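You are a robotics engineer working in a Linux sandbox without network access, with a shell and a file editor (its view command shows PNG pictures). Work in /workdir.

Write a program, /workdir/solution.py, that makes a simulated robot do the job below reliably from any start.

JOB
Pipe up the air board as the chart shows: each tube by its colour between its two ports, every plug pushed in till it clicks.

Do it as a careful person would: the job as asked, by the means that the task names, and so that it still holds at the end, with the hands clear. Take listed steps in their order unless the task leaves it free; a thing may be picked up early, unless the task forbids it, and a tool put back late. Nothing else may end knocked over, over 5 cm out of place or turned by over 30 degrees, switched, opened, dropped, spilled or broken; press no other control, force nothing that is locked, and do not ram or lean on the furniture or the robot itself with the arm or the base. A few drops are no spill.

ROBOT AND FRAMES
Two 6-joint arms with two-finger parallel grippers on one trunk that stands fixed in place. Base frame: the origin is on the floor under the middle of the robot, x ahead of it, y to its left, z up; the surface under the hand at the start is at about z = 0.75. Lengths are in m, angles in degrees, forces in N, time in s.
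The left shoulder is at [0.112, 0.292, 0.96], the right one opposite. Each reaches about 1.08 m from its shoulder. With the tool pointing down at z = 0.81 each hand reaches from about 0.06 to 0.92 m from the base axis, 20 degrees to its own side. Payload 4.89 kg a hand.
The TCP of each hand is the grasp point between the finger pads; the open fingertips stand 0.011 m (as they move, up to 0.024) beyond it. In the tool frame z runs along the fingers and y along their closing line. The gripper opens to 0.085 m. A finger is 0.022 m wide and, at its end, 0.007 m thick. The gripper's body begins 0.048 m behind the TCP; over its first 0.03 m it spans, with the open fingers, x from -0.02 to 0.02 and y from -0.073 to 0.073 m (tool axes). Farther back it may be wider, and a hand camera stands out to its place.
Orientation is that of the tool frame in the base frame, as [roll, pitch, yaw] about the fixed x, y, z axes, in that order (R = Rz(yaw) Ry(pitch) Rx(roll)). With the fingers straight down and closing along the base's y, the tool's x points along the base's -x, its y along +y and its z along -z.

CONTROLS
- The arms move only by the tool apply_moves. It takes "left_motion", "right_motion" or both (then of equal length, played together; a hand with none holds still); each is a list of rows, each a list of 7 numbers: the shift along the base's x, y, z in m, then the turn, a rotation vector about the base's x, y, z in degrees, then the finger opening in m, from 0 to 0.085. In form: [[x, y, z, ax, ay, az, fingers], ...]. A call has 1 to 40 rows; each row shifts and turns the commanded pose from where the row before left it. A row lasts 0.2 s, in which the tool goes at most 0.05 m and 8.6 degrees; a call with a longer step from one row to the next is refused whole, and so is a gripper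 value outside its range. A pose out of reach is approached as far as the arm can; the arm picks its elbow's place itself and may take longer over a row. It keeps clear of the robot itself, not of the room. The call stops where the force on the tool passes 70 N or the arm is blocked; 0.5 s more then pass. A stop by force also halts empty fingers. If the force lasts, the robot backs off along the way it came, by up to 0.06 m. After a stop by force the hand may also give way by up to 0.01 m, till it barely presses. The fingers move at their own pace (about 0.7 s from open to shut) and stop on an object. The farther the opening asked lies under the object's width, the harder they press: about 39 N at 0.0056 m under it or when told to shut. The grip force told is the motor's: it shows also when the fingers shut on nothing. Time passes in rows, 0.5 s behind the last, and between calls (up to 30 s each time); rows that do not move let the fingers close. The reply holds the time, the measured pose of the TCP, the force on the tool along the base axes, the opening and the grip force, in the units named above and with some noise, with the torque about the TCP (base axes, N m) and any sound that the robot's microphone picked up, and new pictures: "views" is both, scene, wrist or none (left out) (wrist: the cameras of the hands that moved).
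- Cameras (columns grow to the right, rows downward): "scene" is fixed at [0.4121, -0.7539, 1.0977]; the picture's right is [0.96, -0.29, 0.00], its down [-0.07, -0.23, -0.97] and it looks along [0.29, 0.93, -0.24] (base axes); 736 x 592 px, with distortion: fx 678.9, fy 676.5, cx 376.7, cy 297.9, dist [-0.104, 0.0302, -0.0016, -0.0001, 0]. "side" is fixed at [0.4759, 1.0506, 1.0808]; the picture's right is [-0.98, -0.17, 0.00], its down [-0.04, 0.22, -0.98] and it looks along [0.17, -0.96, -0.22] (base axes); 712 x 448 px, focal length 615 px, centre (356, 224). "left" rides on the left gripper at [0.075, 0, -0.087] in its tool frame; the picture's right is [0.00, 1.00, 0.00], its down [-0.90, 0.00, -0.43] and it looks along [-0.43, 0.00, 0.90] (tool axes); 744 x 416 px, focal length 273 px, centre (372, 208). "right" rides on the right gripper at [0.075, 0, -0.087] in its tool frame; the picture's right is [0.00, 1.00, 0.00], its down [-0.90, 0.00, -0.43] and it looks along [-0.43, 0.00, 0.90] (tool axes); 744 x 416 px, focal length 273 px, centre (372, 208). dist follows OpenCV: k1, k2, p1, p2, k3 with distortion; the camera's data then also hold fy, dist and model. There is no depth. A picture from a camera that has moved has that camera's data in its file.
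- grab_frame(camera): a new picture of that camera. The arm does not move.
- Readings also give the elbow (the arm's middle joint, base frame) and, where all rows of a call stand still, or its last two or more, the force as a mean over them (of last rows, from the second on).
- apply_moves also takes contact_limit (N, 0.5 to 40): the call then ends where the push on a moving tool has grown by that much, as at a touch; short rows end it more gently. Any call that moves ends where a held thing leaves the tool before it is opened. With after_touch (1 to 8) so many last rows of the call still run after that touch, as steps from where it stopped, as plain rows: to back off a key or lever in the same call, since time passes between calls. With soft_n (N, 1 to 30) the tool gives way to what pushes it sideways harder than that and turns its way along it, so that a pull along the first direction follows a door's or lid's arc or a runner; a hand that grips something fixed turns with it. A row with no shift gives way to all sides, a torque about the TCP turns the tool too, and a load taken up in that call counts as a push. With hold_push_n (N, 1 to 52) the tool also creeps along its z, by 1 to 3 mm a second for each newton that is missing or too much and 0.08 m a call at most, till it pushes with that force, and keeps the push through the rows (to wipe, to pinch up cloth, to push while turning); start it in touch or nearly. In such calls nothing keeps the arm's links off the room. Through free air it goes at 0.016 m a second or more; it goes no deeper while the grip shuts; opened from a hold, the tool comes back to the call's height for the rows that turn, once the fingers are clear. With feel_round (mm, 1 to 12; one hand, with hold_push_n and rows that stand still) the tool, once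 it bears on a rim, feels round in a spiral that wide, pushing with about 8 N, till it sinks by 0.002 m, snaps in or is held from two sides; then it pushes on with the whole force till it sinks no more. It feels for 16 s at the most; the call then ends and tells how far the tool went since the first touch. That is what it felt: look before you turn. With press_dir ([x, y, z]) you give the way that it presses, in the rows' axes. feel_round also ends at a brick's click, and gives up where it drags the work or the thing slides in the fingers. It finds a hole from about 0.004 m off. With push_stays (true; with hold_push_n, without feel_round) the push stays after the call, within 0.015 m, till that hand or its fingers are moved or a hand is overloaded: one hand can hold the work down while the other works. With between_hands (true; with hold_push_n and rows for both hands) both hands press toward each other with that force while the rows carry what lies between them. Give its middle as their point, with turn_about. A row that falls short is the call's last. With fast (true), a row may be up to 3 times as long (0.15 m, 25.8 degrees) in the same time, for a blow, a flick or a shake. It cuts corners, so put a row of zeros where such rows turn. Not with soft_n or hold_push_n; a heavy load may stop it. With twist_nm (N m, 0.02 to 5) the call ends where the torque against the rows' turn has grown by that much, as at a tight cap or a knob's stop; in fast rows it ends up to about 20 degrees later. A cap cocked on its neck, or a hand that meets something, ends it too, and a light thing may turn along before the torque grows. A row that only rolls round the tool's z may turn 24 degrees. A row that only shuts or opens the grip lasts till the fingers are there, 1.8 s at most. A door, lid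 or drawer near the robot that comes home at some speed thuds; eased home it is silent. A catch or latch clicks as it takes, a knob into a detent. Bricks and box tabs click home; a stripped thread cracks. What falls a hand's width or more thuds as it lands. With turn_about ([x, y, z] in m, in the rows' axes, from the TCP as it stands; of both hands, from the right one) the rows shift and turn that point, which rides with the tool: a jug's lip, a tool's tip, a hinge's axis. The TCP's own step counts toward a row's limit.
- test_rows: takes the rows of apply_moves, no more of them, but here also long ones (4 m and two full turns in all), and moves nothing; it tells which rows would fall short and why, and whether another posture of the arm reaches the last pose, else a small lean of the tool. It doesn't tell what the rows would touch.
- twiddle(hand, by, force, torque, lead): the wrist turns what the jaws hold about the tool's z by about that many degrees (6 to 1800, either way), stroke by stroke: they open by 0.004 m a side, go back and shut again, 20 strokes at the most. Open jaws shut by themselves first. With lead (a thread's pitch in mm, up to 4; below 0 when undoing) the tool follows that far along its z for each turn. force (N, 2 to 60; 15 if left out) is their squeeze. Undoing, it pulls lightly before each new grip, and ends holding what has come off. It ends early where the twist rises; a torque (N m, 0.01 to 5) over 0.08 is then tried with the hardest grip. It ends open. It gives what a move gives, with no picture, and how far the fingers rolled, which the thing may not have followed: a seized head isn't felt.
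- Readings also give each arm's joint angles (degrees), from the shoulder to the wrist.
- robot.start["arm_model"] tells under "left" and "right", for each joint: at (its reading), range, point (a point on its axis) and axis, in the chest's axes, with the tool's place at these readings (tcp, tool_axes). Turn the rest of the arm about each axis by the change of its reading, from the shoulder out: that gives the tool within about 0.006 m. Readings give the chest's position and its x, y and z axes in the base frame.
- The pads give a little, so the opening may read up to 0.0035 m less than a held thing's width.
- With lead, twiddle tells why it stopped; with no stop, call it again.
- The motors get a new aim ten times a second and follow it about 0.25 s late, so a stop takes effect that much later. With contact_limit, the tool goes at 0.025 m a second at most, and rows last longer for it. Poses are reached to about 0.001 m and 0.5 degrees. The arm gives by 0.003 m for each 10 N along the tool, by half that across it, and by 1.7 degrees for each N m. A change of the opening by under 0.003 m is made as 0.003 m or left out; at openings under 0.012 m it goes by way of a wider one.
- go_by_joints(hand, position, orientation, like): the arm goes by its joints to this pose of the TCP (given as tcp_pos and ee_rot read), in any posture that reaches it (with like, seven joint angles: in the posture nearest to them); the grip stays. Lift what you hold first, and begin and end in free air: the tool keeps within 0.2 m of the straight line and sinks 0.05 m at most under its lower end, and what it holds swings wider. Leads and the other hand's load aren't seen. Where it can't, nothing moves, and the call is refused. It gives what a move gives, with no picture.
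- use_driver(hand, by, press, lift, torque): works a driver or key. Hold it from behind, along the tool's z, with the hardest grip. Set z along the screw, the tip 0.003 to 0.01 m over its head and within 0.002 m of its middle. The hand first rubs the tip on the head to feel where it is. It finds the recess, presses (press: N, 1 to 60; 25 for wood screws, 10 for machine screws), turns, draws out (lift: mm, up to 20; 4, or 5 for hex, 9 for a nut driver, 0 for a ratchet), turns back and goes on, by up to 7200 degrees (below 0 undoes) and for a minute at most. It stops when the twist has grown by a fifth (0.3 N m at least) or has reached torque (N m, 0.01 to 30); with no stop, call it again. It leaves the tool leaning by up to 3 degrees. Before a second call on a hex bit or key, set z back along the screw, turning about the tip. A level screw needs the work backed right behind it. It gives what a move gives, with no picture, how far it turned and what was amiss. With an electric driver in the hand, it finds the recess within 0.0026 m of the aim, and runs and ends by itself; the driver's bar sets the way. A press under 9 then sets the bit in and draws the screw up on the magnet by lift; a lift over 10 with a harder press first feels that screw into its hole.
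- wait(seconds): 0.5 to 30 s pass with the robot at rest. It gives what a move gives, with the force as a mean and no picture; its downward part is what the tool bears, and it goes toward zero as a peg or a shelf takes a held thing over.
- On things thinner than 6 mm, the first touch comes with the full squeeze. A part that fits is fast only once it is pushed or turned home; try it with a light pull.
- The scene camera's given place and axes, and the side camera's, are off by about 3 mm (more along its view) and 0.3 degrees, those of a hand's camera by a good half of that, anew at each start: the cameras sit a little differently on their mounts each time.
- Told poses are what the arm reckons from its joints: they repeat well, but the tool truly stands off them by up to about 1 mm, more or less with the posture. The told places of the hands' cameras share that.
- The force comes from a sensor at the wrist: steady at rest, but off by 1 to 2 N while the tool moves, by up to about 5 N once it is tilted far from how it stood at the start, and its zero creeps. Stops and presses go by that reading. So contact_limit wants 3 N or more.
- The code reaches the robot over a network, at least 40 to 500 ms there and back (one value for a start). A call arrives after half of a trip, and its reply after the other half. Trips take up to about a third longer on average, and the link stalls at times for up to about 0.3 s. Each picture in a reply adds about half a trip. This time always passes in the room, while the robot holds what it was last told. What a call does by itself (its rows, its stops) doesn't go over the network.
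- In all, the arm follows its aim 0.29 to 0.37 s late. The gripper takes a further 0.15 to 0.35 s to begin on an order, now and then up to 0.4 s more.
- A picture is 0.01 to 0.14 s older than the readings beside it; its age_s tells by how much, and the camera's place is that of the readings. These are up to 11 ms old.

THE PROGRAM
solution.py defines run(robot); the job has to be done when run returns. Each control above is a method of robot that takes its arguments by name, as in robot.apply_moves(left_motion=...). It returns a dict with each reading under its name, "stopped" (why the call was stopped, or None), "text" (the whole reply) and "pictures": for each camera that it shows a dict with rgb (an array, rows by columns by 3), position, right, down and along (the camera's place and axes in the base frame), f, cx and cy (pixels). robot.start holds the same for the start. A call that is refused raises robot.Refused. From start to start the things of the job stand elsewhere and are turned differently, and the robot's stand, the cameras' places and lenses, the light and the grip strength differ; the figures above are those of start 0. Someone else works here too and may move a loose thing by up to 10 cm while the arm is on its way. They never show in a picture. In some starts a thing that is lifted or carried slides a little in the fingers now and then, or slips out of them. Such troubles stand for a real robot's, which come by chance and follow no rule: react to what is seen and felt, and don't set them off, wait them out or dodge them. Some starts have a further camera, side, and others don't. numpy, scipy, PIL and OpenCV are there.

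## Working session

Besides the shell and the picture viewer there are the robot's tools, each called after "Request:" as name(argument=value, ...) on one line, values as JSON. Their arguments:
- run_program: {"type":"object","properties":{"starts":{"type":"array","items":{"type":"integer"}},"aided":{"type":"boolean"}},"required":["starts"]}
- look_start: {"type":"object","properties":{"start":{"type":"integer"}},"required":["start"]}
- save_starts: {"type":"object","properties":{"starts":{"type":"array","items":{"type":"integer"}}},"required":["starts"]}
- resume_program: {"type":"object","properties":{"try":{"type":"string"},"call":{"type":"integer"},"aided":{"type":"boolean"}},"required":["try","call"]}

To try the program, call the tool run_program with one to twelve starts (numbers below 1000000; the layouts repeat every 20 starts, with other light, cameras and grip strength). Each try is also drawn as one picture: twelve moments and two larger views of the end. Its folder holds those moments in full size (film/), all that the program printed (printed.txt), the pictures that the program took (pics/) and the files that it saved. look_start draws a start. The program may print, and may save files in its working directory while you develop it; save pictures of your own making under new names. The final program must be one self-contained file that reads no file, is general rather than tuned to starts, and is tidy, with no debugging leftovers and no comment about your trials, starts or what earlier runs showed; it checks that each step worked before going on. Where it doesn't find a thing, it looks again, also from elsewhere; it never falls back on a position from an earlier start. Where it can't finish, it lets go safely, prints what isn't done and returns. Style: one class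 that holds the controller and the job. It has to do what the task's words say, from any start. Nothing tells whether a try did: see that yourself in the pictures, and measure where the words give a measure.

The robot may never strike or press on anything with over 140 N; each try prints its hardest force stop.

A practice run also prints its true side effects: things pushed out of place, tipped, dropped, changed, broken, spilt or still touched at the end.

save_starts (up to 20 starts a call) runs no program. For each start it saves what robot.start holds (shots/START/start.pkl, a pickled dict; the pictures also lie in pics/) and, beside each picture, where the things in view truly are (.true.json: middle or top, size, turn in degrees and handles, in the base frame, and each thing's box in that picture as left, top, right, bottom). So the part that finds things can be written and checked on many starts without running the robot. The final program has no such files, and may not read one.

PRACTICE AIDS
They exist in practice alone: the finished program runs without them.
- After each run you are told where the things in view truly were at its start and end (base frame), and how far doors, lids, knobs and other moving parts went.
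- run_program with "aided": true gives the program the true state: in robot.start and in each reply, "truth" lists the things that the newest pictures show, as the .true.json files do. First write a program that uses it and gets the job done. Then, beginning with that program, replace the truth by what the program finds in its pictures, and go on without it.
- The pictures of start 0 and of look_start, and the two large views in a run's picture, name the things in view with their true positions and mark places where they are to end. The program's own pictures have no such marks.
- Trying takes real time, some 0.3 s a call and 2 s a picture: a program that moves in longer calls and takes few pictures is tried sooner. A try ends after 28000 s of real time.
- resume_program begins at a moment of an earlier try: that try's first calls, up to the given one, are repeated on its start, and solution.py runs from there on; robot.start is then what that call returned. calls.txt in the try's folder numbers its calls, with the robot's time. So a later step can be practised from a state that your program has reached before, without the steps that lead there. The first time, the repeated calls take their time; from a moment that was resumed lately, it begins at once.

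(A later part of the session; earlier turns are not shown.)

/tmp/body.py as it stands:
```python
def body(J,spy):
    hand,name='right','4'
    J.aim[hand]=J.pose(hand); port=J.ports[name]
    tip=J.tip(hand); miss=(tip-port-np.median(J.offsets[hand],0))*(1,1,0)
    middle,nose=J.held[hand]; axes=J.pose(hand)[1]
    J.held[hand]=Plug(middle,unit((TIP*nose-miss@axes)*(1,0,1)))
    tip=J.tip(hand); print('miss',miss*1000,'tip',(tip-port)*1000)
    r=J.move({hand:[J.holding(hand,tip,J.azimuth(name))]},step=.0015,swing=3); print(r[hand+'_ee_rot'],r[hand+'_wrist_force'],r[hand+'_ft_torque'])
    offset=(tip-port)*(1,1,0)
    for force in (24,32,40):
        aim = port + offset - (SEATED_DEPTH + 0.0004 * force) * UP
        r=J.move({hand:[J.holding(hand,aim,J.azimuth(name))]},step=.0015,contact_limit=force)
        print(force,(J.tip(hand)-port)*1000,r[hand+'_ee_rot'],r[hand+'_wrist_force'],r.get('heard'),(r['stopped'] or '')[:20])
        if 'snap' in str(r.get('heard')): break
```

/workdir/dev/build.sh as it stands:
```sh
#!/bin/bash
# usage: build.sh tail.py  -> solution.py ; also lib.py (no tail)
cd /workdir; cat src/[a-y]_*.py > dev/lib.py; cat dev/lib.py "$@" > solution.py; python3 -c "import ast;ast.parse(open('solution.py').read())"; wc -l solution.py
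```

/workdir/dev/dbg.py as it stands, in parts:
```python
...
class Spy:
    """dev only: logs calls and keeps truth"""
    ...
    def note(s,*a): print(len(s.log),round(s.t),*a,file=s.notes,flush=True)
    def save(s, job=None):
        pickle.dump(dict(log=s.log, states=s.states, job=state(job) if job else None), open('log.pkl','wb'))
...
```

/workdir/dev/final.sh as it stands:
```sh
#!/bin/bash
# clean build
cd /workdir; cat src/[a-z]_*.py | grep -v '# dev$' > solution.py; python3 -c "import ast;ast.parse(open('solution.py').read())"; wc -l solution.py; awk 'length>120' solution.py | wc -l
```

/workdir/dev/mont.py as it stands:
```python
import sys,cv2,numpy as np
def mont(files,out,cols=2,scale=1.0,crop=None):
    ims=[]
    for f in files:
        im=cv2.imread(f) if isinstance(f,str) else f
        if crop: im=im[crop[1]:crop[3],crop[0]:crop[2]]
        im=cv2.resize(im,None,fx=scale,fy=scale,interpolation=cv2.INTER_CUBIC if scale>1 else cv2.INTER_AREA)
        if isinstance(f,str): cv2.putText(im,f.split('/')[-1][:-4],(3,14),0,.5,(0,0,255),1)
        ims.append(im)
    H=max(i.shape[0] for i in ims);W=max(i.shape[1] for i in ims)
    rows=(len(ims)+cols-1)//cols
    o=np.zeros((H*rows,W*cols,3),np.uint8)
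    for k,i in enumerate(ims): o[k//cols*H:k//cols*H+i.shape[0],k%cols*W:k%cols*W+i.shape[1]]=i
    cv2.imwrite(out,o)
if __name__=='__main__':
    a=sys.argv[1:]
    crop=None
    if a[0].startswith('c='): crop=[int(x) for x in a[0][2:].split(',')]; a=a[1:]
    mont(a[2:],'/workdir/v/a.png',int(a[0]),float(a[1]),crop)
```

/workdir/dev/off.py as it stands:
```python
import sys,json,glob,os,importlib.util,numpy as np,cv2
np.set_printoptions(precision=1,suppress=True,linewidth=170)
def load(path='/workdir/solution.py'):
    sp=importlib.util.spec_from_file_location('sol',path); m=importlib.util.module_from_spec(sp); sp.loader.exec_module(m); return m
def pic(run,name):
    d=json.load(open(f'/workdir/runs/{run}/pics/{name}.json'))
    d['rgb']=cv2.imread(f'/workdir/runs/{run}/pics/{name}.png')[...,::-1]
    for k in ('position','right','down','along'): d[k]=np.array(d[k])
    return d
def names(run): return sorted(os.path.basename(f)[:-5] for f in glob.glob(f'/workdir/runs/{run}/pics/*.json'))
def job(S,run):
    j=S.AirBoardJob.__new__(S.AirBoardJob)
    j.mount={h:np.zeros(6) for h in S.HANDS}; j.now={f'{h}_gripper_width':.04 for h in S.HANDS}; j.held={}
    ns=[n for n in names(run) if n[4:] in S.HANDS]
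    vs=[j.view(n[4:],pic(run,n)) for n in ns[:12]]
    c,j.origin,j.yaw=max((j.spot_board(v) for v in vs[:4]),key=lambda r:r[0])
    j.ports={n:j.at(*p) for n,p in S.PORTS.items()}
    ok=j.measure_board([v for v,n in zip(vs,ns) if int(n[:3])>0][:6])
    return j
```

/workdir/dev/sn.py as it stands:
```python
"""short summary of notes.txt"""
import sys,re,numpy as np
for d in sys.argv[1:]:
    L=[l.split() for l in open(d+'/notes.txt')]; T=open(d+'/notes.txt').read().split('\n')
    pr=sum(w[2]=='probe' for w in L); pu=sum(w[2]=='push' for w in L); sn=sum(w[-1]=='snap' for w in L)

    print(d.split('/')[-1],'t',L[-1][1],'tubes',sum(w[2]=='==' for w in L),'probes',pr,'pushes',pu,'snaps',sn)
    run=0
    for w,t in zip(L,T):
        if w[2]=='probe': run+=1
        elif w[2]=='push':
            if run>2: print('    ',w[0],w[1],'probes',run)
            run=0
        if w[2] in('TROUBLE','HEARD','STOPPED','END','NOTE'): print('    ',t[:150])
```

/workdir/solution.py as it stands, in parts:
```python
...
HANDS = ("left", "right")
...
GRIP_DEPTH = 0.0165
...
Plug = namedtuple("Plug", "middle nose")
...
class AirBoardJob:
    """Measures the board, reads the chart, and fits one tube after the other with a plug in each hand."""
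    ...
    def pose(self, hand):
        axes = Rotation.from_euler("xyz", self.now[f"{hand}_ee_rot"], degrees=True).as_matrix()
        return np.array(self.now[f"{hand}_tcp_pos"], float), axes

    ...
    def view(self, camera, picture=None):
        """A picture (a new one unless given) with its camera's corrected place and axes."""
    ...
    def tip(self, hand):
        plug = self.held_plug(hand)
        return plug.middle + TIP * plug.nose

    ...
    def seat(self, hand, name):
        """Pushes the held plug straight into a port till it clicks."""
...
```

Request:
run_program(starts=[54,62])

```text
start 54: the program ran to its end; ended at 812 s after 407 calls; force stops 0; side effects: none; picture: runs/025_start54/film.png
truly, at the start (base frame, m): red air tube middle [0.675, 0.213, 0.763]; red tube plug middle [0.529, 0.213, 0.765], turned -90.0 degrees; red tube plug middle [0.821, 0.213, 0.765], turned -90.0 degrees; yellow air tube middle [0.675, -0.273, 0.763]; yellow tube plug middle [0.529, -0.273, 0.765], turned -90.0 degrees; yellow tube plug middle [0.821, -0.273, 0.765], turned -90.0 degrees; blue air tube middle [0.675, -0.193, 0.763]; blue tube plug middle [0.529, -0.193, 0.765], turned -90.0 degrees; blue tube plug middle [0.821, -0.193, 0.765], turned -90.0 degrees; blue air tube middle [0.675, 0.293, 0.763]; blue tube plug middle [0.529, 0.293, 0.765], turned -90.0 degrees; blue tube plug middle [0.821, 0.293, 0.765], turned -90.0 degrees; blue air tube middle [0.675, 0.333, 0.763]; blue tube plug middle [0.529, 0.333, 0.765], turned -90.0 degrees; blue tube plug middle [0.821, 0.333, 0.765], turned -90.0 degrees; black air tube middle [0.675, -0.233, 0.763]
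truly, at the end (base frame, m): red air tube middle [0.583, 0.1, 0.897]; red tube plug middle [0.605, 0.145, 0.825], turned -155.0 degrees; red tube plug middle [0.56, 0.061, 0.815], turned 111.0 degrees; yellow air tube middle [0.585, -0.083, 0.889]; yellow tube plug middle [0.605, -0.125, 0.81], turned 23.0 degrees; yellow tube plug middle [0.56, -0.041, 0.815], turned 111.0 degrees; blue air tube middle [0.613, 0.046, 0.887]; blue tube plug middle [0.66, 0.065, 0.808], turned -68.0 degrees; blue tube plug middle [0.56, 0.027, 0.816], turned 114.0 degrees; blue air tube middle [0.708, 0.111, 0.892]; blue tube plug middle [0.76, 0.13, 0.825], turned -159.0 degrees; blue tube plug middle [0.66, 0.099, 0.809], turned 112.0 degrees; blue air tube middle [0.706, -0.039, 0.882]; blue tube plug middle [0.66, 0.031, 0.809], turned -68.0 degrees; blue tube plug middle [0.76, -0.11, 0.825], turned -157.0 degrees; black air tube middle [0.695, -0.064, 0.879]
every tube is in

start 62: the program ran to its end; ended at 886 s after 406 calls; force stops 0; side effects: none; picture: runs/025_start62/film.png
truly, at the start (base frame, m): red air tube middle [0.625, 0.163, 0.763]; red tube plug middle [0.479, 0.163, 0.765], turned -90.0 degrees; red tube plug middle [0.771, 0.163, 0.765], turned -90.0 degrees; yellow air tube middle [0.625, -0.323, 0.763]; yellow tube plug middle [0.479, -0.323, 0.765], turned -90.0 degrees; yellow tube plug middle [0.771, -0.323, 0.765], turned -90.0 degrees; blue air tube middle [0.625, -0.243, 0.763]; blue tube plug middle [0.479, -0.243, 0.765], turned -90.0 degrees; blue tube plug middle [0.771, -0.243, 0.765], turned -90.0 degrees; blue air tube middle [0.625, 0.243, 0.763]; blue tube plug middle [0.479, 0.243, 0.765], turned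 -90.0 degrees; blue tube plug middle [0.771, 0.243, 0.765], turned -90.0 degrees; blue air tube middle [0.625, 0.283, 0.763]; blue tube plug middle [0.479, 0.283, 0.765], turned -90.0 degrees; blue tube plug middle [0.771, 0.283, 0.765], turned -90.0 degrees; black air tube middle [0.625, -0.283, 0.763]
truly, at the end (base frame, m): red air tube middle [0.533, 0.05, 0.897]; red tube plug middle [0.555, 0.095, 0.825], turned -155.0 degrees; red tube plug middle [0.51, 0.011, 0.815], turned 109.0 degrees; yellow air tube middle [0.535, -0.133, 0.889]; yellow tube plug middle [0.556, -0.175, 0.811], turned 21.0 degrees; yellow tube plug middle [0.51, -0.091, 0.815], turned 111.0 degrees; blue air tube middle [0.563, -0.004, 0.887]; blue tube plug middle [0.611, 0.015, 0.808], turned -72.0 degrees; blue tube plug middle [0.51, -0.023, 0.816], turned 115.0 degrees; blue air tube middle [0.658, 0.062, 0.892]; blue tube plug middle [0.711, 0.08, 0.825], turned -159.0 degrees; blue tube plug middle [0.61, 0.049, 0.809], turned 113.0 degrees; blue air tube middle [0.66, -0.088, 0.883]; blue tube plug middle [0.611, -0.019, 0.809], turned -68.0 degrees; blue tube plug middle [0.71, -0.159, 0.825], turned -157.0 degrees; black air tube middle [0.667, -0.015, 0.887]
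every tube is in
```

```bash
cd /workdir && for r in 024_start54 024_start62; do echo $r; grep -n -B26 -A6 wait runs/$r/calls.txt | awk '{print $1,$2,substr($4,1,5)}' | sed 's/^[0-9]*[-:]//' | paste -sd' '; ls runs/$r/pics | grep png | wc -l; done; python3 dev/sn.py runs/025_*; grep -h "probe\|push" runs/025_start54/notes.txt | head -50
```

```text
024_start54
231 469.3 apply 232 471.4 apply 233 472.7 apply 234 477.1 apply 235 478.4 apply 236 479.4 apply 237 482.1 apply 238 485.0 apply 239 486.2 apply 240 487.9 apply 241 489.4 apply 242 492.2 apply 243 494.9 apply 244 496.1 apply 245 497.2 apply 246 499.7 apply 247 500.8 apply 248 501.8 apply 249 504.4 apply 250 505.4 apply 251 506.5 apply 252 509.1 apply 253 510.6 apply 254 513.0 apply 255 516.3 apply 256 517.5 apply 257 520.1 wait 258 521.0 apply 259 522.2 apply 260 524.9 apply 261 528.6 apply 262 532.3 apply 263 533.8 apply
146
024_start62
186 419.4 apply 187 422.4 apply 188 423.9 apply 189 425.8 apply 190 427.4 apply 191 431.0 apply 192 432.1 apply 193 433.5 apply 194 434.8 apply 195 437.8 apply 196 439.1 apply 197 440.3 apply 198 443.3 apply 199 444.5 apply 200 445.8 apply 201 448.6 apply 202 449.9 apply 203 451.1 apply 204 453.9 apply 205 455.1 apply 206 456.4 apply 207 459.2 apply 208 460.6 apply 209 463.8 apply 210 467.0 apply 211 468.4 apply 212 471.1 wait 213 472.1 apply 214 473.6 apply 215 474.6 apply 216 478.4 apply 217 482.2 apply 218 483.7 apply
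149
025_start54 t 812 tubes 8 probes 17 pushes 16 snaps 16
     96 205 NOTE straighten 6 [-1.13  0.    0.66]
     406 812 END
025_start62 t 886 tubes 8 probes 16 pushes 17 snaps 16
     37 92 NOTE straighten D [-1.51 -0.    0.88]
     405 886 END
36 84 probe D left [0. 0.] [ 0.22  0.62 -7.34]
37 87 push 24 [  0.38   0.4  -14.14] [-1.  0. 21.] snap
45 101 probe 4 right [0. 0.] [-0.02  0.94 -7.45]
46 104 push 24 [  0.14   1.11 -13.79] [-3. -4. 22.] snap
86 187 probe E right [-0.01  0.47] [-0.39  1.02 -6.86]
87 190 push 24 [  0.14   1.16 -14.23] [-5. -0. 21.] snap
95 204 probe 6 left [0.11 0.31] [ 1.41  0.98 -5.41]
97 209 push 24 [  0.55   0.92 -14.97] [5. 1. 2.] snap
135 283 probe C left [0.22 0.62] [ 0.16  0.39 -7.25]
136 286 push 24 [  0.37   0.28 -13.9 ] [-2. -0. 20.] snap
144 299 probe 1 right [-0.02  0.94] [ 0.21  1.12 -7.14]
145 302 push 24 [  0.5    0.88 -14.47] [-3. -4. 18.] snap
184 378 probe F right [-0.01  0.98] [ 0.13  1.34 -6.67]
185 381 push 24 [  0.18   1.28 -14.44] [-4.  1. 20.] snap
193 394 probe 3 left [0.19 0.51] [ 1.39  0.92 -7.33]
194 397 push 24 [  1.24   1.16 -15.  ] [-2.  1. 21.] snap
235 476 probe 2 right [0.   1.02] [ 0.67  0.95 -7.64]
236 479 push 24 [  0.71   0.87 -14.81] [-5. -3. 20.] snap
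244 493 probe A left [0.22 0.62] [ 0.36  0.59 -1.34]
247 498 probe A left [-1.78  0.62] [-0.46  0.95 -7.52]
248 501 push 24 [  0.25   0.86 -14.68] [-1.  2. 23.] snap
288 583 probe 5 left [0.19 0.77] [ 1.02  0.93 -7.7 ]
289 586 push 24 [  1.29   0.85 -14.39] [-5.  6. 23.] snap
297 601 probe B right [0.06 0.98] [ 0.11  0.72 -7.75]
298 604 push 24 [ -0.     0.88 -14.59] [-3. -4. 18.] snap
338 682 probe S left [0.22 0.92] [ 0.32  0.39 -7.82]
339 685 push 24 [  0.32   0.27 -14.88] [-2.  0. 22.] snap
347 699 probe P right [0.11 0.95] [-0.25  1.04 -7.52]
348 702 push 24 [  0.03   1.06 -14.27] [-2. -5. 23.] snap
387 778 probe T right [0.06 0.98] [ 0.14  1.69 -8.19]
388 781 push 24 [  0.02   1.53 -15.06] [-7. -2. 23.] snap
396 795 probe X left [0.27 0.77] [ 1.57  1.06 -5.59]
397 798 push 24 [  1.84   0.93 -14.98] [-1.  3. 22.] snap
```

```bash
cd /workdir && cat > dev/mkres2.py <<'E'
"""mkres2.py RUN body.py -> solution.py with the survey state rebuilt from the run's pictures"""
import sys,pickle,base64,subprocess
subprocess.run(['/workdir/dev/final.sh'])
sys.path.insert(0,'/workdir/dev')
from off import *
S=load(); j=job(S,sys.argv[1])
st=dict(mount=j.mount,origin=j.origin,yaw=j.yaw,ports=j.ports)
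open('/tmp/tail.py','w').write(open(sys.argv[2]).read()+f'''
def run(robot):
    import base64
    spy=Spy(robot); J=AirBoardJob(spy); spy.job=J; J.note=lambda *a:(spy.note(*a),print(*a))
    vars(J).update(pickle.loads(base64.b64decode({base64.b64encode(pickle.dumps(st))!r})))
    try: body(J,spy)
    except Trouble as t: print('TROUBLE',t)
    finally: spy.save(J)
''')
subprocess.run(['/workdir/dev/build.sh','dev/dbg.py','/tmp/tail.py'])
E
cat > /tmp/b1.py <<'E'
def body(J,spy):
    hand=[h for h in HANDS if J.now[h+'_gripper_width']<0.016][0]
    J.jaws[hand]=0.0
    J.held[hand]=Plug(np.array([0,0,GRIP_DEPTH]),np.array([.5,0,.866]))
    name=min(J.ports,key=lambda n:np.linalg.norm((J.ports[n]-J.tip(hand))[:2]))
    print(hand,name,J.now[hand+'_gripper_width'],J.now[hand+'_grasp_force'],J.now[hand+'_wrist_force'])
    def show(tag):
        v=J.view(hand); place,axes=J.pose(hand)
        ts=[t for t in spy.truth if 'plug' in t['name']]
        t=min(ts,key=lambda t:np.linalg.norm(np.array(t['middle'])-place))
        print(tag,'in tool',(np.array(t['middle'])-place)@axes*1000,'from port',(np.array(t['middle'])-J.ports[name])*1000, J.now[hand+'_wrist_force'])
        return t
    print(show('start'))
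    J.offsets[hand]=[np.array([.0002,.0006,0])]
    probe=J.probe
    def p(*a):
        r=probe(*a); show('probe'); return r
    J.probe=p
    J.seat(hand,name); show('seated')
E
python3 dev/mkres2.py 024_start54 /tmp/b1.py
```

```text
1035 solution.py
0
1102 solution.py
```

Request:
resume_program(try="024_start54", call=243, aided=true)

```text
start 54: the program crashed; ended at 495 s after 1 calls; force stops 0; side effects: air blue b is still touched; picture: runs/026_start54/film.png
truly, at the start (base frame, m): red air tube middle [0.675, 0.213, 0.763]; red tube plug middle [0.529, 0.213, 0.765], turned -90.0 degrees; red tube plug middle [0.821, 0.213, 0.765], turned -90.0 degrees; yellow air tube middle [0.675, -0.273, 0.763]; yellow tube plug middle [0.529, -0.273, 0.765], turned -90.0 degrees; yellow tube plug middle [0.821, -0.273, 0.765], turned -90.0 degrees; blue air tube middle [0.675, -0.193, 0.763]; blue tube plug middle [0.529, -0.193, 0.765], turned -90.0 degrees; blue tube plug middle [0.821, -0.193, 0.765], turned -90.0 degrees; blue air tube middle [0.675, 0.293, 0.763]; blue tube plug middle [0.529, 0.293, 0.765], turned -90.0 degrees; blue tube plug middle [0.821, 0.293, 0.765], turned -90.0 degrees; blue air tube middle [0.675, 0.333, 0.763]; blue tube plug middle [0.529, 0.333, 0.765], turned -90.0 degrees; blue tube plug middle [0.821, 0.333, 0.765], turned -90.0 degrees; black air tube middle [0.675, -0.233, 0.763]
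truly, at the end (base frame, m): red air tube middle [0.675, 0.213, 0.763]; red tube plug middle [0.53, 0.213, 0.765], turned -90.0 degrees; red tube plug middle [0.82, 0.213, 0.765], turned -90.0 degrees; yellow air tube middle [0.675, -0.273, 0.763]; yellow tube plug middle [0.53, -0.273, 0.765], turned -90.0 degrees; yellow tube plug middle [0.82, -0.273, 0.765], turned -90.0 degrees; blue air tube middle [0.624, 0.041, 0.912]; blue tube plug middle [0.66, 0.065, 0.808], turned -70.0 degrees; blue tube plug middle [0.557, 0.026, 0.875], turned 114.0 degrees; blue air tube middle [0.708, 0.112, 0.892]; blue tube plug middle [0.76, 0.13, 0.825], turned -158.0 degrees; blue tube plug middle [0.66, 0.099, 0.809], turned 113.0 degrees; blue air tube middle [0.708, -0.04, 0.883]; blue tube plug middle [0.66, 0.031, 0.809], turned -72.0 degrees; blue tube plug middle [0.76, -0.11, 0.825], turned -156.0 degrees; black air tube middle [0.675, -0.233, 0.763]
left A 0.012 30.2 [1.1, 0.3, 0.5]
Traceback (most recent call last):
  File "solution.py", line 1100, in run
    try: body(J,spy)
         ~~~~^^^^^^^
  File "solution.py", line 1088, in body
    print(show('start'))
          ~~~~^^^^^^^^^
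  File "solution.py", line 1085, in show
    t=min(ts,key=lambda t:np.linalg.norm(np.array(t['middle'])-place))
  File "solution.py", line 1085, in <lambda>
    t=min(ts,key=lambda t:np.linalg.norm(np.array(t['middle'])-place))
                                                  ~^^^^^^^^^^
KeyError: 'middle'
```

```bash
cd /workdir && python3 -c "
import json,glob
f=glob.glob('shots/1/pics/*right*.true.json')+glob.glob('shots/1/*right*.true.json'); print(f); d=json.load(open(f[0])); print(str(d)[:700])"
```

```text
['shots/1/pics/000_right.true.json']
{'time_s': 0.0, 'things': [{'name': 'red air tube', 'centre': [0.625, 0.213, 0.763], 'corners': [[0.499, 0.213, 0.765], [0.499, 0.213, 0.765], [0.751, 0.213, 0.765], [0.751, 0.213, 0.765]], 'top_z': 0.765, 'box': [553, 101, 605, 243]}, {'name': 'red tube plug', 'centre': [0.479, 0.213, 0.765], 'size': [0.013, 0.013, 0.041], 'yaw': -90.0, 'tilt': 90, 'foot_top_z': [0.757, 0.773], 'box': [598, 70, 615, 101]}, {'name': 'red tube plug', 'centre': [0.771, 0.213, 0.765], 'size': [0.013, 0.013, 0.041], 'yaw': -90.0, 'tilt': 90, 'foot_top_z': [0.757, 0.773], 'box': [547, 241, 558, 260]}, {'name': 'yellow air tube', 'centre': [0.625, -0.273, 0.763], 'corners': [[0.499, -0.273, 0.765], [0.499, -0.273,
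```

```bash
cd /workdir && sed -i "s/t\['middle'\]/t['centre']/g; s/J.now\[hand+'_wrist_force'\])\$/J.now[hand+'_wrist_force'])/; s/\*1000, J.now/*1000, 'tilt',t.get('tilt'),t.get('yaw'), J.now/" /tmp/b1.py && python3 dev/mkres2.py 024_start54 /tmp/b1.py
```

```text
1035 solution.py
0
1102 solution.py
```

Request:
resume_program(try="024_start54", call=243, aided=true)

```text
start 54: the program ran to its end; ended at 504 s after 8 calls; force stops 0; side effects: air blue b is still touched; picture: runs/027_start54/film.png
truly, at the start (base frame, m): red air tube middle [0.675, 0.213, 0.763]; red tube plug middle [0.529, 0.213, 0.765], turned -90.0 degrees; red tube plug middle [0.821, 0.213, 0.765], turned -90.0 degrees; yellow air tube middle [0.675, -0.273, 0.763]; yellow tube plug middle [0.529, -0.273, 0.765], turned -90.0 degrees; yellow tube plug middle [0.821, -0.273, 0.765], turned -90.0 degrees; blue air tube middle [0.675, -0.193, 0.763]; blue tube plug middle [0.529, -0.193, 0.765], turned -90.0 degrees; blue tube plug middle [0.821, -0.193, 0.765], turned -90.0 degrees; blue air tube middle [0.675, 0.293, 0.763]; blue tube plug middle [0.529, 0.293, 0.765], turned -90.0 degrees; blue tube plug middle [0.821, 0.293, 0.765], turned -90.0 degrees; blue air tube middle [0.675, 0.333, 0.763]; blue tube plug middle [0.529, 0.333, 0.765], turned -90.0 degrees; blue tube plug middle [0.821, 0.333, 0.765], turned -90.0 degrees; black air tube middle [0.675, -0.233, 0.763]
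truly, at the end (base frame, m): red air tube middle [0.675, 0.213, 0.763]; red tube plug middle [0.529, 0.213, 0.765], turned -90.0 degrees; red tube plug middle [0.82, 0.213, 0.765], turned -90.0 degrees; yellow air tube middle [0.675, -0.273, 0.763]; yellow tube plug middle [0.529, -0.273, 0.765], turned -90.0 degrees; yellow tube plug middle [0.821, -0.273, 0.765], turned -90.0 degrees; blue air tube middle [0.613, 0.046, 0.887]; blue tube plug middle [0.66, 0.065, 0.808], turned -70.0 degrees; blue tube plug middle [0.56, 0.027, 0.815], turned 114.0 degrees; blue air tube middle [0.708, 0.112, 0.892]; blue tube plug middle [0.76, 0.13, 0.825], turned -158.0 degrees; blue tube plug middle [0.66, 0.099, 0.809], turned 113.0 degrees; blue air tube middle [0.708, -0.04, 0.883]; blue tube plug middle [0.66, 0.031, 0.809], turned -72.0 degrees; blue tube plug middle [0.76, -0.11, 0.825], turned -156.0 degrees; black air tube middle [0.675, -0.233, 0.763]
left A 0.012 30.2 [1.1, 0.3, 0.5]
start in tool [ 3.81 -0.42 20.07] from port [-3.29 -0.42 65.19] tilt 0 114.0 [1.1, 0.3, 0.5]
{'name': 'blue tube plug', 'centre': [0.557, 0.026, 0.875], 'size': [0.013, 0.013, 0.041], 'yaw': 114.0, 'tilt': 0, 'foot_top_z': [0.855, 0.896]}
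probe in tool [ 3.46 -0.22 19.67] from port [-0.29  0.58 16.19] tilt 1 114.0 [4.6, -1.4, 4.5]
probe A left [0.2 0.6] [ 1.32  0.72 -6.33]
push 24 [  1.32   0.45 -16.63] [ 0.  2. 16.] snap
seated in tool [ 3.73  0.12 20.32] from port [-0.29  0.58  5.19] tilt 1 114.0 [1.8, 0.0, 4.1]
```

```bash
cd /workdir && cat > /tmp/b2.py <<'E'
def body(J,spy):
    hand=[h for h in HANDS if J.now[h+'_gripper_width']<0.016][0]
    J.held[hand]=Plug(np.array([0,0,GRIP_DEPTH]),np.array([.5,0,.866]))
    name=min(J.ports,key=lambda n:np.linalg.norm((J.ports[n]-J.tip(hand))[:2]))
    v=J.view(hand); place,axes=J.pose(hand)
    ts=[t for t in spy.truth if 'plug' in t['name']]
    t=min(ts,key=lambda t:np.linalg.norm(np.array(t['centre'])-place))
    print(hand,name,'nominal tip',(J.tip(hand)-J.ports[name])*1000,'rot',J.now[hand+'_ee_rot'],'F',J.now[hand+'_wrist_force'],'w',J.now[hand+'_gripper_width'],J.now.get('stopped'),J.now.get('heard'))
    print('centre in tool',(np.array(t['centre'])-place)@axes*1000,'from port',(np.array(t['centre'])-J.ports[name])*1000, 'tilt',t.get('tilt'),t.get('yaw'))
E
python3 dev/mkres2.py 024_start54 /tmp/b2.py
```

```text
1035 solution.py
0
1092 solution.py
```

Request:
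resume_program(try="024_start54", call=246, aided=true)

```text
start 54: the program ran to its end; ended at 500 s after 1 calls; force stops 0; side effects: air blue b is still touched; picture: runs/028_start54/film.png
truly, at the start (base frame, m): red air tube middle [0.675, 0.213, 0.763]; red tube plug middle [0.529, 0.213, 0.765], turned -90.0 degrees; red tube plug middle [0.821, 0.213, 0.765], turned -90.0 degrees; yellow air tube middle [0.675, -0.273, 0.763]; yellow tube plug middle [0.529, -0.273, 0.765], turned -90.0 degrees; yellow tube plug middle [0.821, -0.273, 0.765], turned -90.0 degrees; blue air tube middle [0.675, -0.193, 0.763]; blue tube plug middle [0.529, -0.193, 0.765], turned -90.0 degrees; blue tube plug middle [0.821, -0.193, 0.765], turned -90.0 degrees; blue air tube middle [0.675, 0.293, 0.763]; blue tube plug middle [0.529, 0.293, 0.765], turned -90.0 degrees; blue tube plug middle [0.821, 0.293, 0.765], turned -90.0 degrees; blue air tube middle [0.675, 0.333, 0.763]; blue tube plug middle [0.529, 0.333, 0.765], turned -90.0 degrees; blue tube plug middle [0.821, 0.333, 0.765], turned -90.0 degrees; black air tube middle [0.675, -0.233, 0.763]
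truly, at the end (base frame, m): red air tube middle [0.675, 0.213, 0.763]; red tube plug middle [0.529, 0.213, 0.765], turned -90.0 degrees; red tube plug middle [0.82, 0.213, 0.765], turned -90.0 degrees; yellow air tube middle [0.675, -0.273, 0.763]; yellow tube plug middle [0.529, -0.273, 0.765], turned -90.0 degrees; yellow tube plug middle [0.821, -0.273, 0.765], turned -90.0 degrees; blue air tube middle [0.615, 0.045, 0.892]; blue tube plug middle [0.66, 0.065, 0.808], turned -70.0 degrees; blue tube plug middle [0.56, 0.027, 0.825], turned 114.0 degrees; blue air tube middle [0.708, 0.112, 0.892]; blue tube plug middle [0.76, 0.13, 0.825], turned -158.0 degrees; blue tube plug middle [0.66, 0.099, 0.809], turned 113.0 degrees; blue air tube middle [0.708, -0.04, 0.883]; blue tube plug middle [0.66, 0.031, 0.809], turned -72.0 degrees; blue tube plug middle [0.76, -0.11, 0.825], turned -156.0 degrees; black air tube middle [0.675, -0.233, 0.763]
left A nominal tip [ 1.32  0.57 -7.23] rot [-179.6, 30.5, -179.5] F [3.1, 1.7, 6.2] w 0.012 None None
centre in tool [ 3.51 -0.12 19.75] from port [-0.29  0.58 15.19] tilt 1 114.0
```

Request:
resume_program(try="024_start54", call=252, aided=true)

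```text
start 54: the program ran to its end; ended at 509 s after 1 calls; force stops 0; side effects: air blue b is still touched; picture: runs/029_start54/film.png
truly, at the start (base frame, m): red air tube middle [0.675, 0.213, 0.763]; red tube plug middle [0.529, 0.213, 0.765], turned -90.0 degrees; red tube plug middle [0.821, 0.213, 0.765], turned -90.0 degrees; yellow air tube middle [0.675, -0.273, 0.763]; yellow tube plug middle [0.529, -0.273, 0.765], turned -90.0 degrees; yellow tube plug middle [0.821, -0.273, 0.765], turned -90.0 degrees; blue air tube middle [0.675, -0.193, 0.763]; blue tube plug middle [0.529, -0.193, 0.765], turned -90.0 degrees; blue tube plug middle [0.821, -0.193, 0.765], turned -90.0 degrees; blue air tube middle [0.675, 0.293, 0.763]; blue tube plug middle [0.529, 0.293, 0.765], turned -90.0 degrees; blue tube plug middle [0.821, 0.293, 0.765], turned -90.0 degrees; blue air tube middle [0.675, 0.333, 0.763]; blue tube plug middle [0.529, 0.333, 0.765], turned -90.0 degrees; blue tube plug middle [0.821, 0.333, 0.765], turned -90.0 degrees; black air tube middle [0.675, -0.233, 0.763]
truly, at the end (base frame, m): red air tube middle [0.675, 0.213, 0.763]; red tube plug middle [0.529, 0.213, 0.765], turned -90.0 degrees; red tube plug middle [0.821, 0.213, 0.765], turned -90.0 degrees; yellow air tube middle [0.675, -0.273, 0.763]; yellow tube plug middle [0.529, -0.273, 0.765], turned -90.0 degrees; yellow tube plug middle [0.82, -0.273, 0.765], turned -90.0 degrees; blue air tube middle [0.615, 0.045, 0.891]; blue tube plug middle [0.66, 0.065, 0.808], turned -70.0 degrees; blue tube plug middle [0.56, 0.027, 0.822], turned 114.0 degrees; blue air tube middle [0.708, 0.112, 0.892]; blue tube plug middle [0.76, 0.13,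 0.825], turned -158.0 degrees; blue tube plug middle [0.66, 0.099, 0.809], turned 113.0 degrees; blue air tube middle [0.708, -0.04, 0.883]; blue tube plug middle [0.66, 0.031, 0.809], turned -72.0 degrees; blue tube plug middle [0.76, -0.11, 0.825], turned -156.0 degrees; black air tube middle [0.675, -0.233, 0.763]
left A nominal tip [ 1.42  0.5  -9.73] rot [179.9, 29.8, -179.6] F [0.7, 2.8, 3.2] w 0.012 None None
centre in tool [ 4.09  0.12 20.02] from port [-0.29  0.58 12.19] tilt 0 114.0
```

Request:
resume_program(try="024_start54", call=256, aided=true)

```text
start 54: the program ran to its end; ended at 517 s after 1 calls; force stops 0; side effects: air board is still touched; air blue b is still touched; picture: runs/030_start54/film.png
truly, at the start (base frame, m): red air tube middle [0.675, 0.213, 0.763]; red tube plug middle [0.529, 0.213, 0.765], turned -90.0 degrees; red tube plug middle [0.821, 0.213, 0.765], turned -90.0 degrees; yellow air tube middle [0.675, -0.273, 0.763]; yellow tube plug middle [0.529, -0.273, 0.765], turned -90.0 degrees; yellow tube plug middle [0.821, -0.273, 0.765], turned -90.0 degrees; blue air tube middle [0.675, -0.193, 0.763]; blue tube plug middle [0.529, -0.193, 0.765], turned -90.0 degrees; blue tube plug middle [0.821, -0.193, 0.765], turned -90.0 degrees; blue air tube middle [0.675, 0.293, 0.763]; blue tube plug middle [0.529, 0.293, 0.765], turned -90.0 degrees; blue tube plug middle [0.821, 0.293, 0.765], turned -90.0 degrees; blue air tube middle [0.675, 0.333, 0.763]; blue tube plug middle [0.529, 0.333, 0.765], turned -90.0 degrees; blue tube plug middle [0.821, 0.333, 0.765], turned -90.0 degrees; black air tube middle [0.675, -0.233, 0.763]
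truly, at the end (base frame, m): red air tube middle [0.675, 0.213, 0.763]; red tube plug middle [0.529, 0.213, 0.765], turned -90.0 degrees; red tube plug middle [0.82, 0.213, 0.765], turned -91.0 degrees; yellow air tube middle [0.675, -0.273, 0.763]; yellow tube plug middle [0.529, -0.273, 0.765], turned -90.0 degrees; yellow tube plug middle [0.82, -0.273, 0.765], turned -90.0 degrees; blue air tube middle [0.612, 0.045, 0.888]; blue tube plug middle [0.66, 0.065, 0.808], turned -70.0 degrees; blue tube plug middle [0.56, 0.027, 0.817], turned 113.0 degrees; blue air tube middle [0.708, 0.112, 0.892]; blue tube plug middle [0.76, 0.13, 0.825], turned -158.0 degrees; blue tube plug middle [0.66, 0.099, 0.809], turned 113.0 degrees; blue air tube middle [0.708, -0.04, 0.883]; blue tube plug middle [0.66, 0.031, 0.809], turned -72.0 degrees; blue tube plug middle [0.76, -0.11, 0.825], turned -156.0 degrees; black air tube middle [0.675, -0.233, 0.763]
left A nominal tip [  3.78   0.51 -16.17] rot [-179.9, 37.5, -180.0] F [0.5, 3.9, 10.3] w 0.0116 None None
centre in tool [ 2.51  0.03 18.87] from port [-0.29  0.58  7.19] tilt 2 113.0
```

```bash
cd /workdir; cat > /tmp/st.py <<'E'
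import glob,re,numpy as np
def vecs(t): return [np.array(list(map(float,m.split()))) for m in re.findall(r'\[([^\]]*)\]',t)]
for f in sorted(glob.glob('/workdir/runs/*/notes.txt')):
    run=f.split('/')[-2]
    if int(run[:3]) not in (13,15,17,23,25): continue
    L=open(f).read().split('\n'); ev=[]; cur=None
    for t in L:
        w=t.split()
        if len(w)<3: continue
        if w[2]=='probe':
            if cur is None or cur['pushes']: cur=dict(name=w[3],hand=w[4],probes=[],pushes=[],st=None); ev.append(cur)
            cur['probes'].append(vecs(t))
        elif w[2]=='push' and cur: cur['pushes'].append((w[3],vecs(t)[0][2],w[-1]=='snap'))
        elif 'straighten' in t: cur['st']=vecs(t)[0]
    for e in ev:
        miss=e['probes'][-1][1][:2]-e['probes'][0][0]
        if np.linalg.norm(miss)>1.3 or len(e['pushes'])>1:
            print(run,e['name'],e['hand'][0],'probes',[round(p[1][2],1) for p in e['probes']],'miss',np.round(miss,1),'ST' if e['st'] is not None else '--',[(a,round(b,1),'S' if c else '') for a,b,c in e['pushes']])
E
python3 /tmp/st.py | sed 's/np.float64//g; s/[()]//g'
```

```text
013_start24 3 l probes [-6.1] miss [ 1.4 -0.1] -- ['24', -15.4, 'S']
013_start25 A l probes [-5.9] miss [1.7 0.4] -- ['24', -15.1, 'S']
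013_start26 D l probes [-7.1] miss [ 0.9 -1. ] -- ['24', -13.7, 'S']
013_start26 E r probes [-7.3] miss [-0.1 -1.1] -- ['24', -9.6, '', '32', -15.0, 'S']
013_start27 6 l probes [-5.9] miss [ 1.4 -0.6] -- ['24', -16.2, 'S']
013_start27 P r probes [-7.2] miss [ 1.6 -0.4] -- ['24', -13.9, 'S']
013_start29 6 l probes [-7.5] miss [1.  1.1] -- ['24', -14.7, 'S']
013_start29 3 l probes [-7.8] miss [1.2 0.8] -- ['24', -14.6, 'S']
013_start29 A l probes [-7.7] miss [1.1 0.8] -- ['24', -13.9, 'S']
013_start29 S l probes [-1.0, -0.2, -3.0, -7.7] miss [-0.8 -1.1] -- ['24', -14.0, 'S']
013_start32 F r probes [-6.0] miss [-0.2  1.4] -- ['24', -12.6, 'S']
017_start35 1 r probes [-1.0, -7.5] miss [-1.7  0.1] -- ['24', -14.3, 'S']
017_start35 5 l probes [0.2, -0.0, -7.3] miss [2.6 0.2] -- ['24', -11.8, '', '32', -14.1, 'S']
017_start35 S l probes [-0.7, -0.7, -1.2, -0.7, -0.8, -0.8, -8.0] miss [-1.1 -0.8] -- ['24', -14.8, 'S']
023_start35 F r probes [-6.9] miss [-0.2  1.4] ST ['24', -14.2, 'S']
023_start35 S l probes [-1.0, -0.9, -0.9, -1.0, -1.0, -0.8, -7.6] miss [-1.2 -2. ] ST ['24', -10.4, '', '32', -11.0, '', '40', -15.0, 'S']
023_start46 B r probes [0.6, 0.7, -6.6] miss [3.8 0. ] ST ['24', -7.2, '', '32', -14.9, 'S']
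023_start51 6 l probes [0.8, 1.0, -6.6] miss [1.4 0.5] ST ['24', -9.3, '', '32', -13.0, 'S']
023_start51 3 l probes [-7.1] miss [1.7 0.8] ST ['24', -8.3, '', '32', -8.5, '', '40', -14.6, 'S']
023_start51 S l probes [-1.1, 0.1, -1.0, -0.0, -0.1, -0.1, -7.0] miss [-1.2 -1.3] -- ['24', -14.1, 'S']
023_start52 3 l probes [-7.3] miss [1.2 0.7] -- ['24', -14.1, 'S']
023_start52 A l probes [-7.2] miss [1.1 0.7] -- ['24', -14.0, 'S']
025_start54 6 l probes [-5.4] miss [1.3 0.7] ST ['24', -15.0, 'S']
025_start54 X l probes [-5.6] miss [1.3 0.3] -- ['24', -15.0, 'S']
025_start62 D l probes [-6.3] miss [-0.6 -1.8] ST ['24', -8.3, '', '32', -16.5, 'S']
```

```bash
cd /workdir && cat dev/rl.py; cat > /tmp/tq.py <<'E'
import glob,sys,pickle,numpy as np
from scipy.spatial.transform import Rotation
np.set_printoptions(precision=2,suppress=True,linewidth=200)
ok=[]
for d in sorted(glob.glob('/workdir/runs/0*')):
    run=d.split('/')[-1]
    if int(run[:3]) not in (13,17,23,25): continue
    try: L=pickle.load(open(d+'/log.pkl','rb'))
    except Exception as e: continue
    log=L['log']; st=L['states']
    for k,(n,kw,r) in enumerate(log):
        if kw.get('contact_limit',0)>=24:
            h='left' if 'left_motion' in kw else 'right'
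            b=k
            while log[b][1].get('contact_limit')!=12: b-=1
            b-=1
            def w(r):
                return np.array(r[h+'_wrist_force']),np.array(r[h+'_ft_torque'])
            F,T=[a-c for a,c in zip(w(r),w(log[b][2]))]
            R=Rotation.from_euler('xyz',r[h+'_ee_rot'],degrees=True).as_matrix()
            m,no=st[k]['held'][h]; tip=R@(m+0.023*no)
            T2=T-np.cross(tip,F)
            y=R[:,1]; x=np.cross(y,[0,0,-1.])
            snap='snap' in str(r.get('heard'))
            line=f"{run} {k+1} {h[0]} {kw['contact_limit']} {'S' if snap else '-'} F(x,y,z) {F@x:.1f} {F@y:.1f} {F[2]:.1f} Ty {T2@y:.3f} Tx {T2@x:.3f} raw {T}"
            if not snap or kw['contact_limit']>24: print(line)
            else: ok.append((F@x,F@y,F[2],T2@y,T2@x))
ok=np.array(ok); np.set_printoptions(precision=3); print(len(ok),ok.mean(0),ok.std(0))
E
python3 /tmp/tq.py
```

```text
import sys,pickle,json,time; sys.path.insert(0,'/workdir/dev')
from lib import *
from mont import mont
np.set_printoptions(precision=4, suppress=True, linewidth=200)
def revive(st):
    J=AirBoardJob.__new__(AirBoardJob); vars(J).update(st); J.now={}; J.held={h:Plug(*p) for h,p in J.held.items()}; return J
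def loadrun(d):
    L=pickle.load(open(d+'/log.pkl','rb')); J=revive(L['job']); J.states=L.get('states'); return J,L['log']
def getview(J,r,cam):
    p=r['pictures'][cam]
    if p['rgb'].ndim<3: p=dict(p,rgb=cv2.imdecode(p['rgb'],1))
    return dict(J.view(cam,p),opening=r.get(cam+'_gripper_width',.04))
def views(J,log,cam):
    return [(k+1,getview(J,r,cam),r) for k,(n,kw,r) in enumerate(log) if cam in (r.get('pictures') or {})]
def atcall(J,log,k):
    """job state just after call k (1-based), with its reply"""
    K=revive(J.states[k-1]); K.now=log[k-1][2]; return K,log[k-1][2]
ALL=('stem','front','back','tube','tip','shoulder','collar')
def draw(J,v,p,parts=ALL,z=5,hw=(32,55)):
    c=project(v,p.middle+p.nose*.004); x0,y0=int(c[0])-hw[0],int(c[1])-hw[1]
    M=np.array([[z,0,-x0*z],[0,z,-y0*z]],float)
    im=cv2.warpAffine(v['rgb'][:,:,::-1].copy(),M,(2*hw[0]*z,2*hw[1]*z),flags=cv2.INTER_CUBIC)
    for q in project(v,J.outline(v,p.middle[None],p.nose[None],np.zeros((1,1)),parts)[0]).reshape(-1,2):
        cv2.circle(im,(int(round((q[0]-x0)*z)),int(round((q[1]-y0)*z))),1,(255,0,255),-1)
    return im
013_start26 86 r 24 - F(x,y,z) -0.2 0.9 2.7 Ty 0.110 Tx -0.027 raw [-0.08  0.06  0.02]
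013_start26 87 r 32 S F(x,y,z) -0.5 7.2 28.6 Ty 0.046 Tx 0.021 raw [0.21 0.25 0.09]
017_start35 295 l 24 - F(x,y,z) 5.7 6.3 25.6 Ty -0.155 Tx 0.067 raw [ 0.16 -0.16 -0.01]
017_start35 296 l 32 S F(x,y,z) 7.5 4.4 29.1 Ty -0.192 Tx -0.041 raw [ 0.2  -0.16  0.05]
023_start35 357 l 24 - F(x,y,z) -3.4 3.9 1.6 Ty 0.198 Tx 0.214 raw [ 0.06  0.07 -0.07]
023_start35 358 l 32 - F(x,y,z) -3.5 4.3 1.2 Ty 0.128 Tx 0.239 raw [-0.01  0.08 -0.09]
023_start35 359 l 40 S F(x,y,z) -2.6 3.0 2.0 Ty -0.069 Tx 0.131 raw [-0.18  0.02 -0.06]
023_start46 307 r 24 - F(x,y,z) -3.6 0.1 0.8 Ty 0.096 Tx 0.044 raw [-0.04 -0.04  0.03]
023_start46 308 r 32 S F(x,y,z) -3.9 -3.7 27.3 Ty 0.129 Tx 0.046 raw [-0.18 -0.26  0.01]
023_start51 103 l 24 - F(x,y,z) -1.5 -0.4 1.3 Ty 0.273 Tx -0.055 raw [ 0.04  0.21 -0.01]
023_start51 104 l 32 S F(x,y,z) -0.6 -0.8 2.0 Ty 0.088 Tx -0.039 raw [ 0.01  0.05 -0.02]
023_start51 203 l 24 - F(x,y,z) -3.3 2.0 0.7 Ty 0.110 Tx 0.154 raw [-0.08 -0.02 -0.09]
023_start51 204 l 32 - F(x,y,z) -2.1 0.9 0.3 Ty 0.061 Tx 0.093 raw [-0.06 -0.02 -0.07]
023_start51 205 l 40 S F(x,y,z) -4.1 2.5 -1.0 Ty 0.051 Tx 0.213 raw [-0.12 -0.09 -0.12]
025_start62 38 l 24 - F(x,y,z) -6.3 -0.9 -0.4 Ty 0.290 Tx -0.162 raw [ 0.07 -0.13  0.1 ]
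025_start62 39 l 32 S F(x,y,z) -3.6 -6.7 23.5 Ty 0.223 Tx -0.288 raw [-0.12 -0.05  0.08]
282 [ 2.109 -0.125 20.6    0.045 -0.003] [2.102 4.432 4.727 0.086 0.074]
```

```bash
cd /workdir && cat dev/ed.py; sed -n 50,112p src/c_board.py; sed -n 52,90p src/f_connect.py; grep -n "look=True" src/*.py
```

```text
def sub(p,a,b,cnt=1):
    p='/workdir/src/'+p
    s=open(p).read(); assert a in s,(p,a); open(p,'w').write(s.replace(a,b) if cnt==0 else s.replace(a,b,cnt))
def between(p,a,b,new):
    p='/workdir/src/'+p
    s=open(p).read(); i=s.index(a); j=s.index(b,i) if b else len(s); open(p,'w').write(s[:i]+new+s[j:])
                              look=True)
            found += [self.spot_board(view) for view in views.values()]
        count, self.origin, self.yaw = max(found, key=lambda result: result[0])
        if count <= 7:
            raise Trouble("the air board was not found")
        self.ports = {name: self.at(*place) for name, place in PORTS.items()}

    def port_pixel(self, view, place, floor=0.72):
        """Where the port near a place shows in a picture, or None if it is not plain to see."""
        step = 0.00025
        grid = plane_grid(place, heading(0), heading(90), (0.012, 0.012), step)
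        match = self.collar_match(view, grid, step)[23:-23, 23:-23]
        i, j = np.unravel_index(match.argmax(), match.shape)
        self.last_match = match[i, j]  # dev
        if match[i, j] < floor or min(i, j) == 0 or max(i, j) == len(match) - 1:
            return None
        shift = [0.5 * (a - c) / (a - 2 * b + c) for a, b, c in (match[i - 1:i + 2, j], match[i, j - 1:j + 2])]
        return project(view, grid[i + 23, j + 23] + np.array([*shift, 0]) * step)

    def measure_board(self, views):
        """Fits the board's pose, each port's place and the cameras' mounts to all the views."""
        model = np.array(list(PORTS.values()))
        sightings = []
        for view in views:
            pixels = {k: self.port_pixel(view, place) for k, place in enumerate(self.ports.values())}
            pixels = {k: pixel for k, pixel in pixels.items() if pixel is not None}
            if len(pixels) >= 4:
                sightings.append((view, list(pixels), np.array(list(pixels.values()))))

        def unpack(x):
            mounts = dict(zip(HANDS, x[:12].reshape(2, 6)))
            origin, yaw = self.origin + x[12:15], self.yaw + np.degrees(x[15])
            return mounts, origin, yaw, origin + (model + x[16:64].reshape(-1, 3)) @ turn(UP, yaw).T

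        def misfit(x):
            mounts, _, _, ports = unpack(x)
            sways = x[64:].reshape(-1, 3)
            parts = [(project(self.mounted(view, mounts[view["camera"]]), ports[which] + sway) - pixels).ravel() / 0.15
                     for (view, which, pixels), sway in zip(sightings, sways)]
            return np.concatenate(parts + [x[:12] / np.tile([0.0015] * 3 + [0.003] * 3, 2),
                                           x[16:64] / 0.0003, x[64:] / 0.0002])

        if any(sum(view["camera"] == hand for view, _, _ in sightings) < 2 for hand in HANDS):
            return False
        fit = least_squares(misfit, np.zeros(64 + 3 * len(sightings)), loss="soft_l1", x_scale=1e-3, max_nfev=12)
        self.mount, self.origin, self.yaw, ports = unpack(fit.x)
        self.ports = dict(zip(PORTS, ports))
        return np.median(np.abs(fit.fun)) < 2

    def survey(self):
        """Looks at the ports with both hands from several sides."""
        self.find_board()
        for rise in (0.0, 0.04, 0.08):
            views = []
            for x, y, z, azimuth, tilt in ((0.02, 0.13, 0.20, 180, -20), (-0.03, 0.13, 0.14, 95, 10),
                                           (-0.13, 0.12, 0.15, 160, 25)):
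                ways = {hand: [(self.at(x, side * y, z + rise), self.lean(180 + side * (azimuth - 180), tilt))]
                        for hand, side in SIDE.items()}
                views += self.move(ways, look=True).values()
            if self.measure_board(views):
                return
        raise Trouble("the ports could not be measured")

                spot = spot + 1.5 * (tip - spot) * (1, 1, 0)
        self.ready.discard(hand)
        raise Trouble(f"the hole of port {name} was not found")

    def straighten(self, hand, name):
        """Stands the plug upright in its hole: one that went in well off its aim has turned in the fingers."""
        felt = (self.tip(hand) - self.ports[name]) * (1, 1, 0)
        miss = (felt - np.median(self.offsets[hand], 0)) @ self.pose(hand)[1] * (1, 0, 1)
        self.offsets[hand].append(felt)
        if np.linalg.norm(miss) > 0.0013:
            middle, nose = self.held[hand]
            self.held[hand] = Plug(middle, unit(TIP * nose - miss))
            self.aim[hand] = self.pose(hand)
            self.move({hand: [self.holding(hand, self.tip(hand), self.azimuth(name))]}, step=0.0015, swing=3)
            self.note("NOTE straighten", name, miss * 1000)  # dev

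    def seat(self, hand, name):
        """Pushes the held plug straight into a port till it clicks."""
        self.find_hole(hand, name)
        self.straighten(hand, name)
        for force in (24, 32, 40):
            home = np.append(self.tip(hand)[:2], self.ports[name][2] - SEATED_DEPTH)
            aim = home - 0.0004 * force * UP
            reply = self.move({hand: [self.holding(hand, aim, self.azimuth(name))]}, step=0.0015, contact_limit=force)
            self.note("push", force, (self.tip(hand) - self.ports[name]) * 1000, np.round(reply[f"{hand}_wrist_force"]), reply.get("heard"))  # dev
            if "snap" in str(reply.get("heard")):
                break
        else:
            self.ready.discard(hand)
            raise Trouble(f"the plug did not click into port {name}")
        if not reply["stopped"]:
            place, axes = self.pose(hand)
            self.move({hand: [(place - 0.0015 * UP, axes)]}, step=0.003)
        self.seated[name] = Seat(hand, self.holding(hand, home, self.azimuth(name)), self.held[hand])

    def way_off(self, hand, pose):
        """The way from a seated plug, along the fingers and then up between the tubes, to the hand's own side."""
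        place, axes = pose
        back = place - 0.075 * axes[:, 2]
src/c_board.py:50:                              look=True)
src/c_board.py:108:                views += self.move(ways, look=True).values()
src/c_chart.py:54:            views = self.move({hand: [self.lookout(hand, *place)] for hand in HANDS}, look=True)
src/d_plugs.py:138:            view = self.move({hand: [station(plug, side)]}, look=True)[hand] if last is None else self.glance(hand)
src/e_take.py:65:            views = self.move({hand: [self.lookout(hand, x, y, z)] for hand in HANDS}, look=True)
src/e_take.py:170:            views = self.move({hand: [station(guess, side, 40, 0.2)], OTHER[hand]: [(place + away, axes)]}, look=True)
src/g_job.py:43:        views = self.move({hand: [self.lookout(hand, 0.0, 0.12, CLEAR_HEIGHT - 0.01)] for hand in HANDS}, look=True)
```

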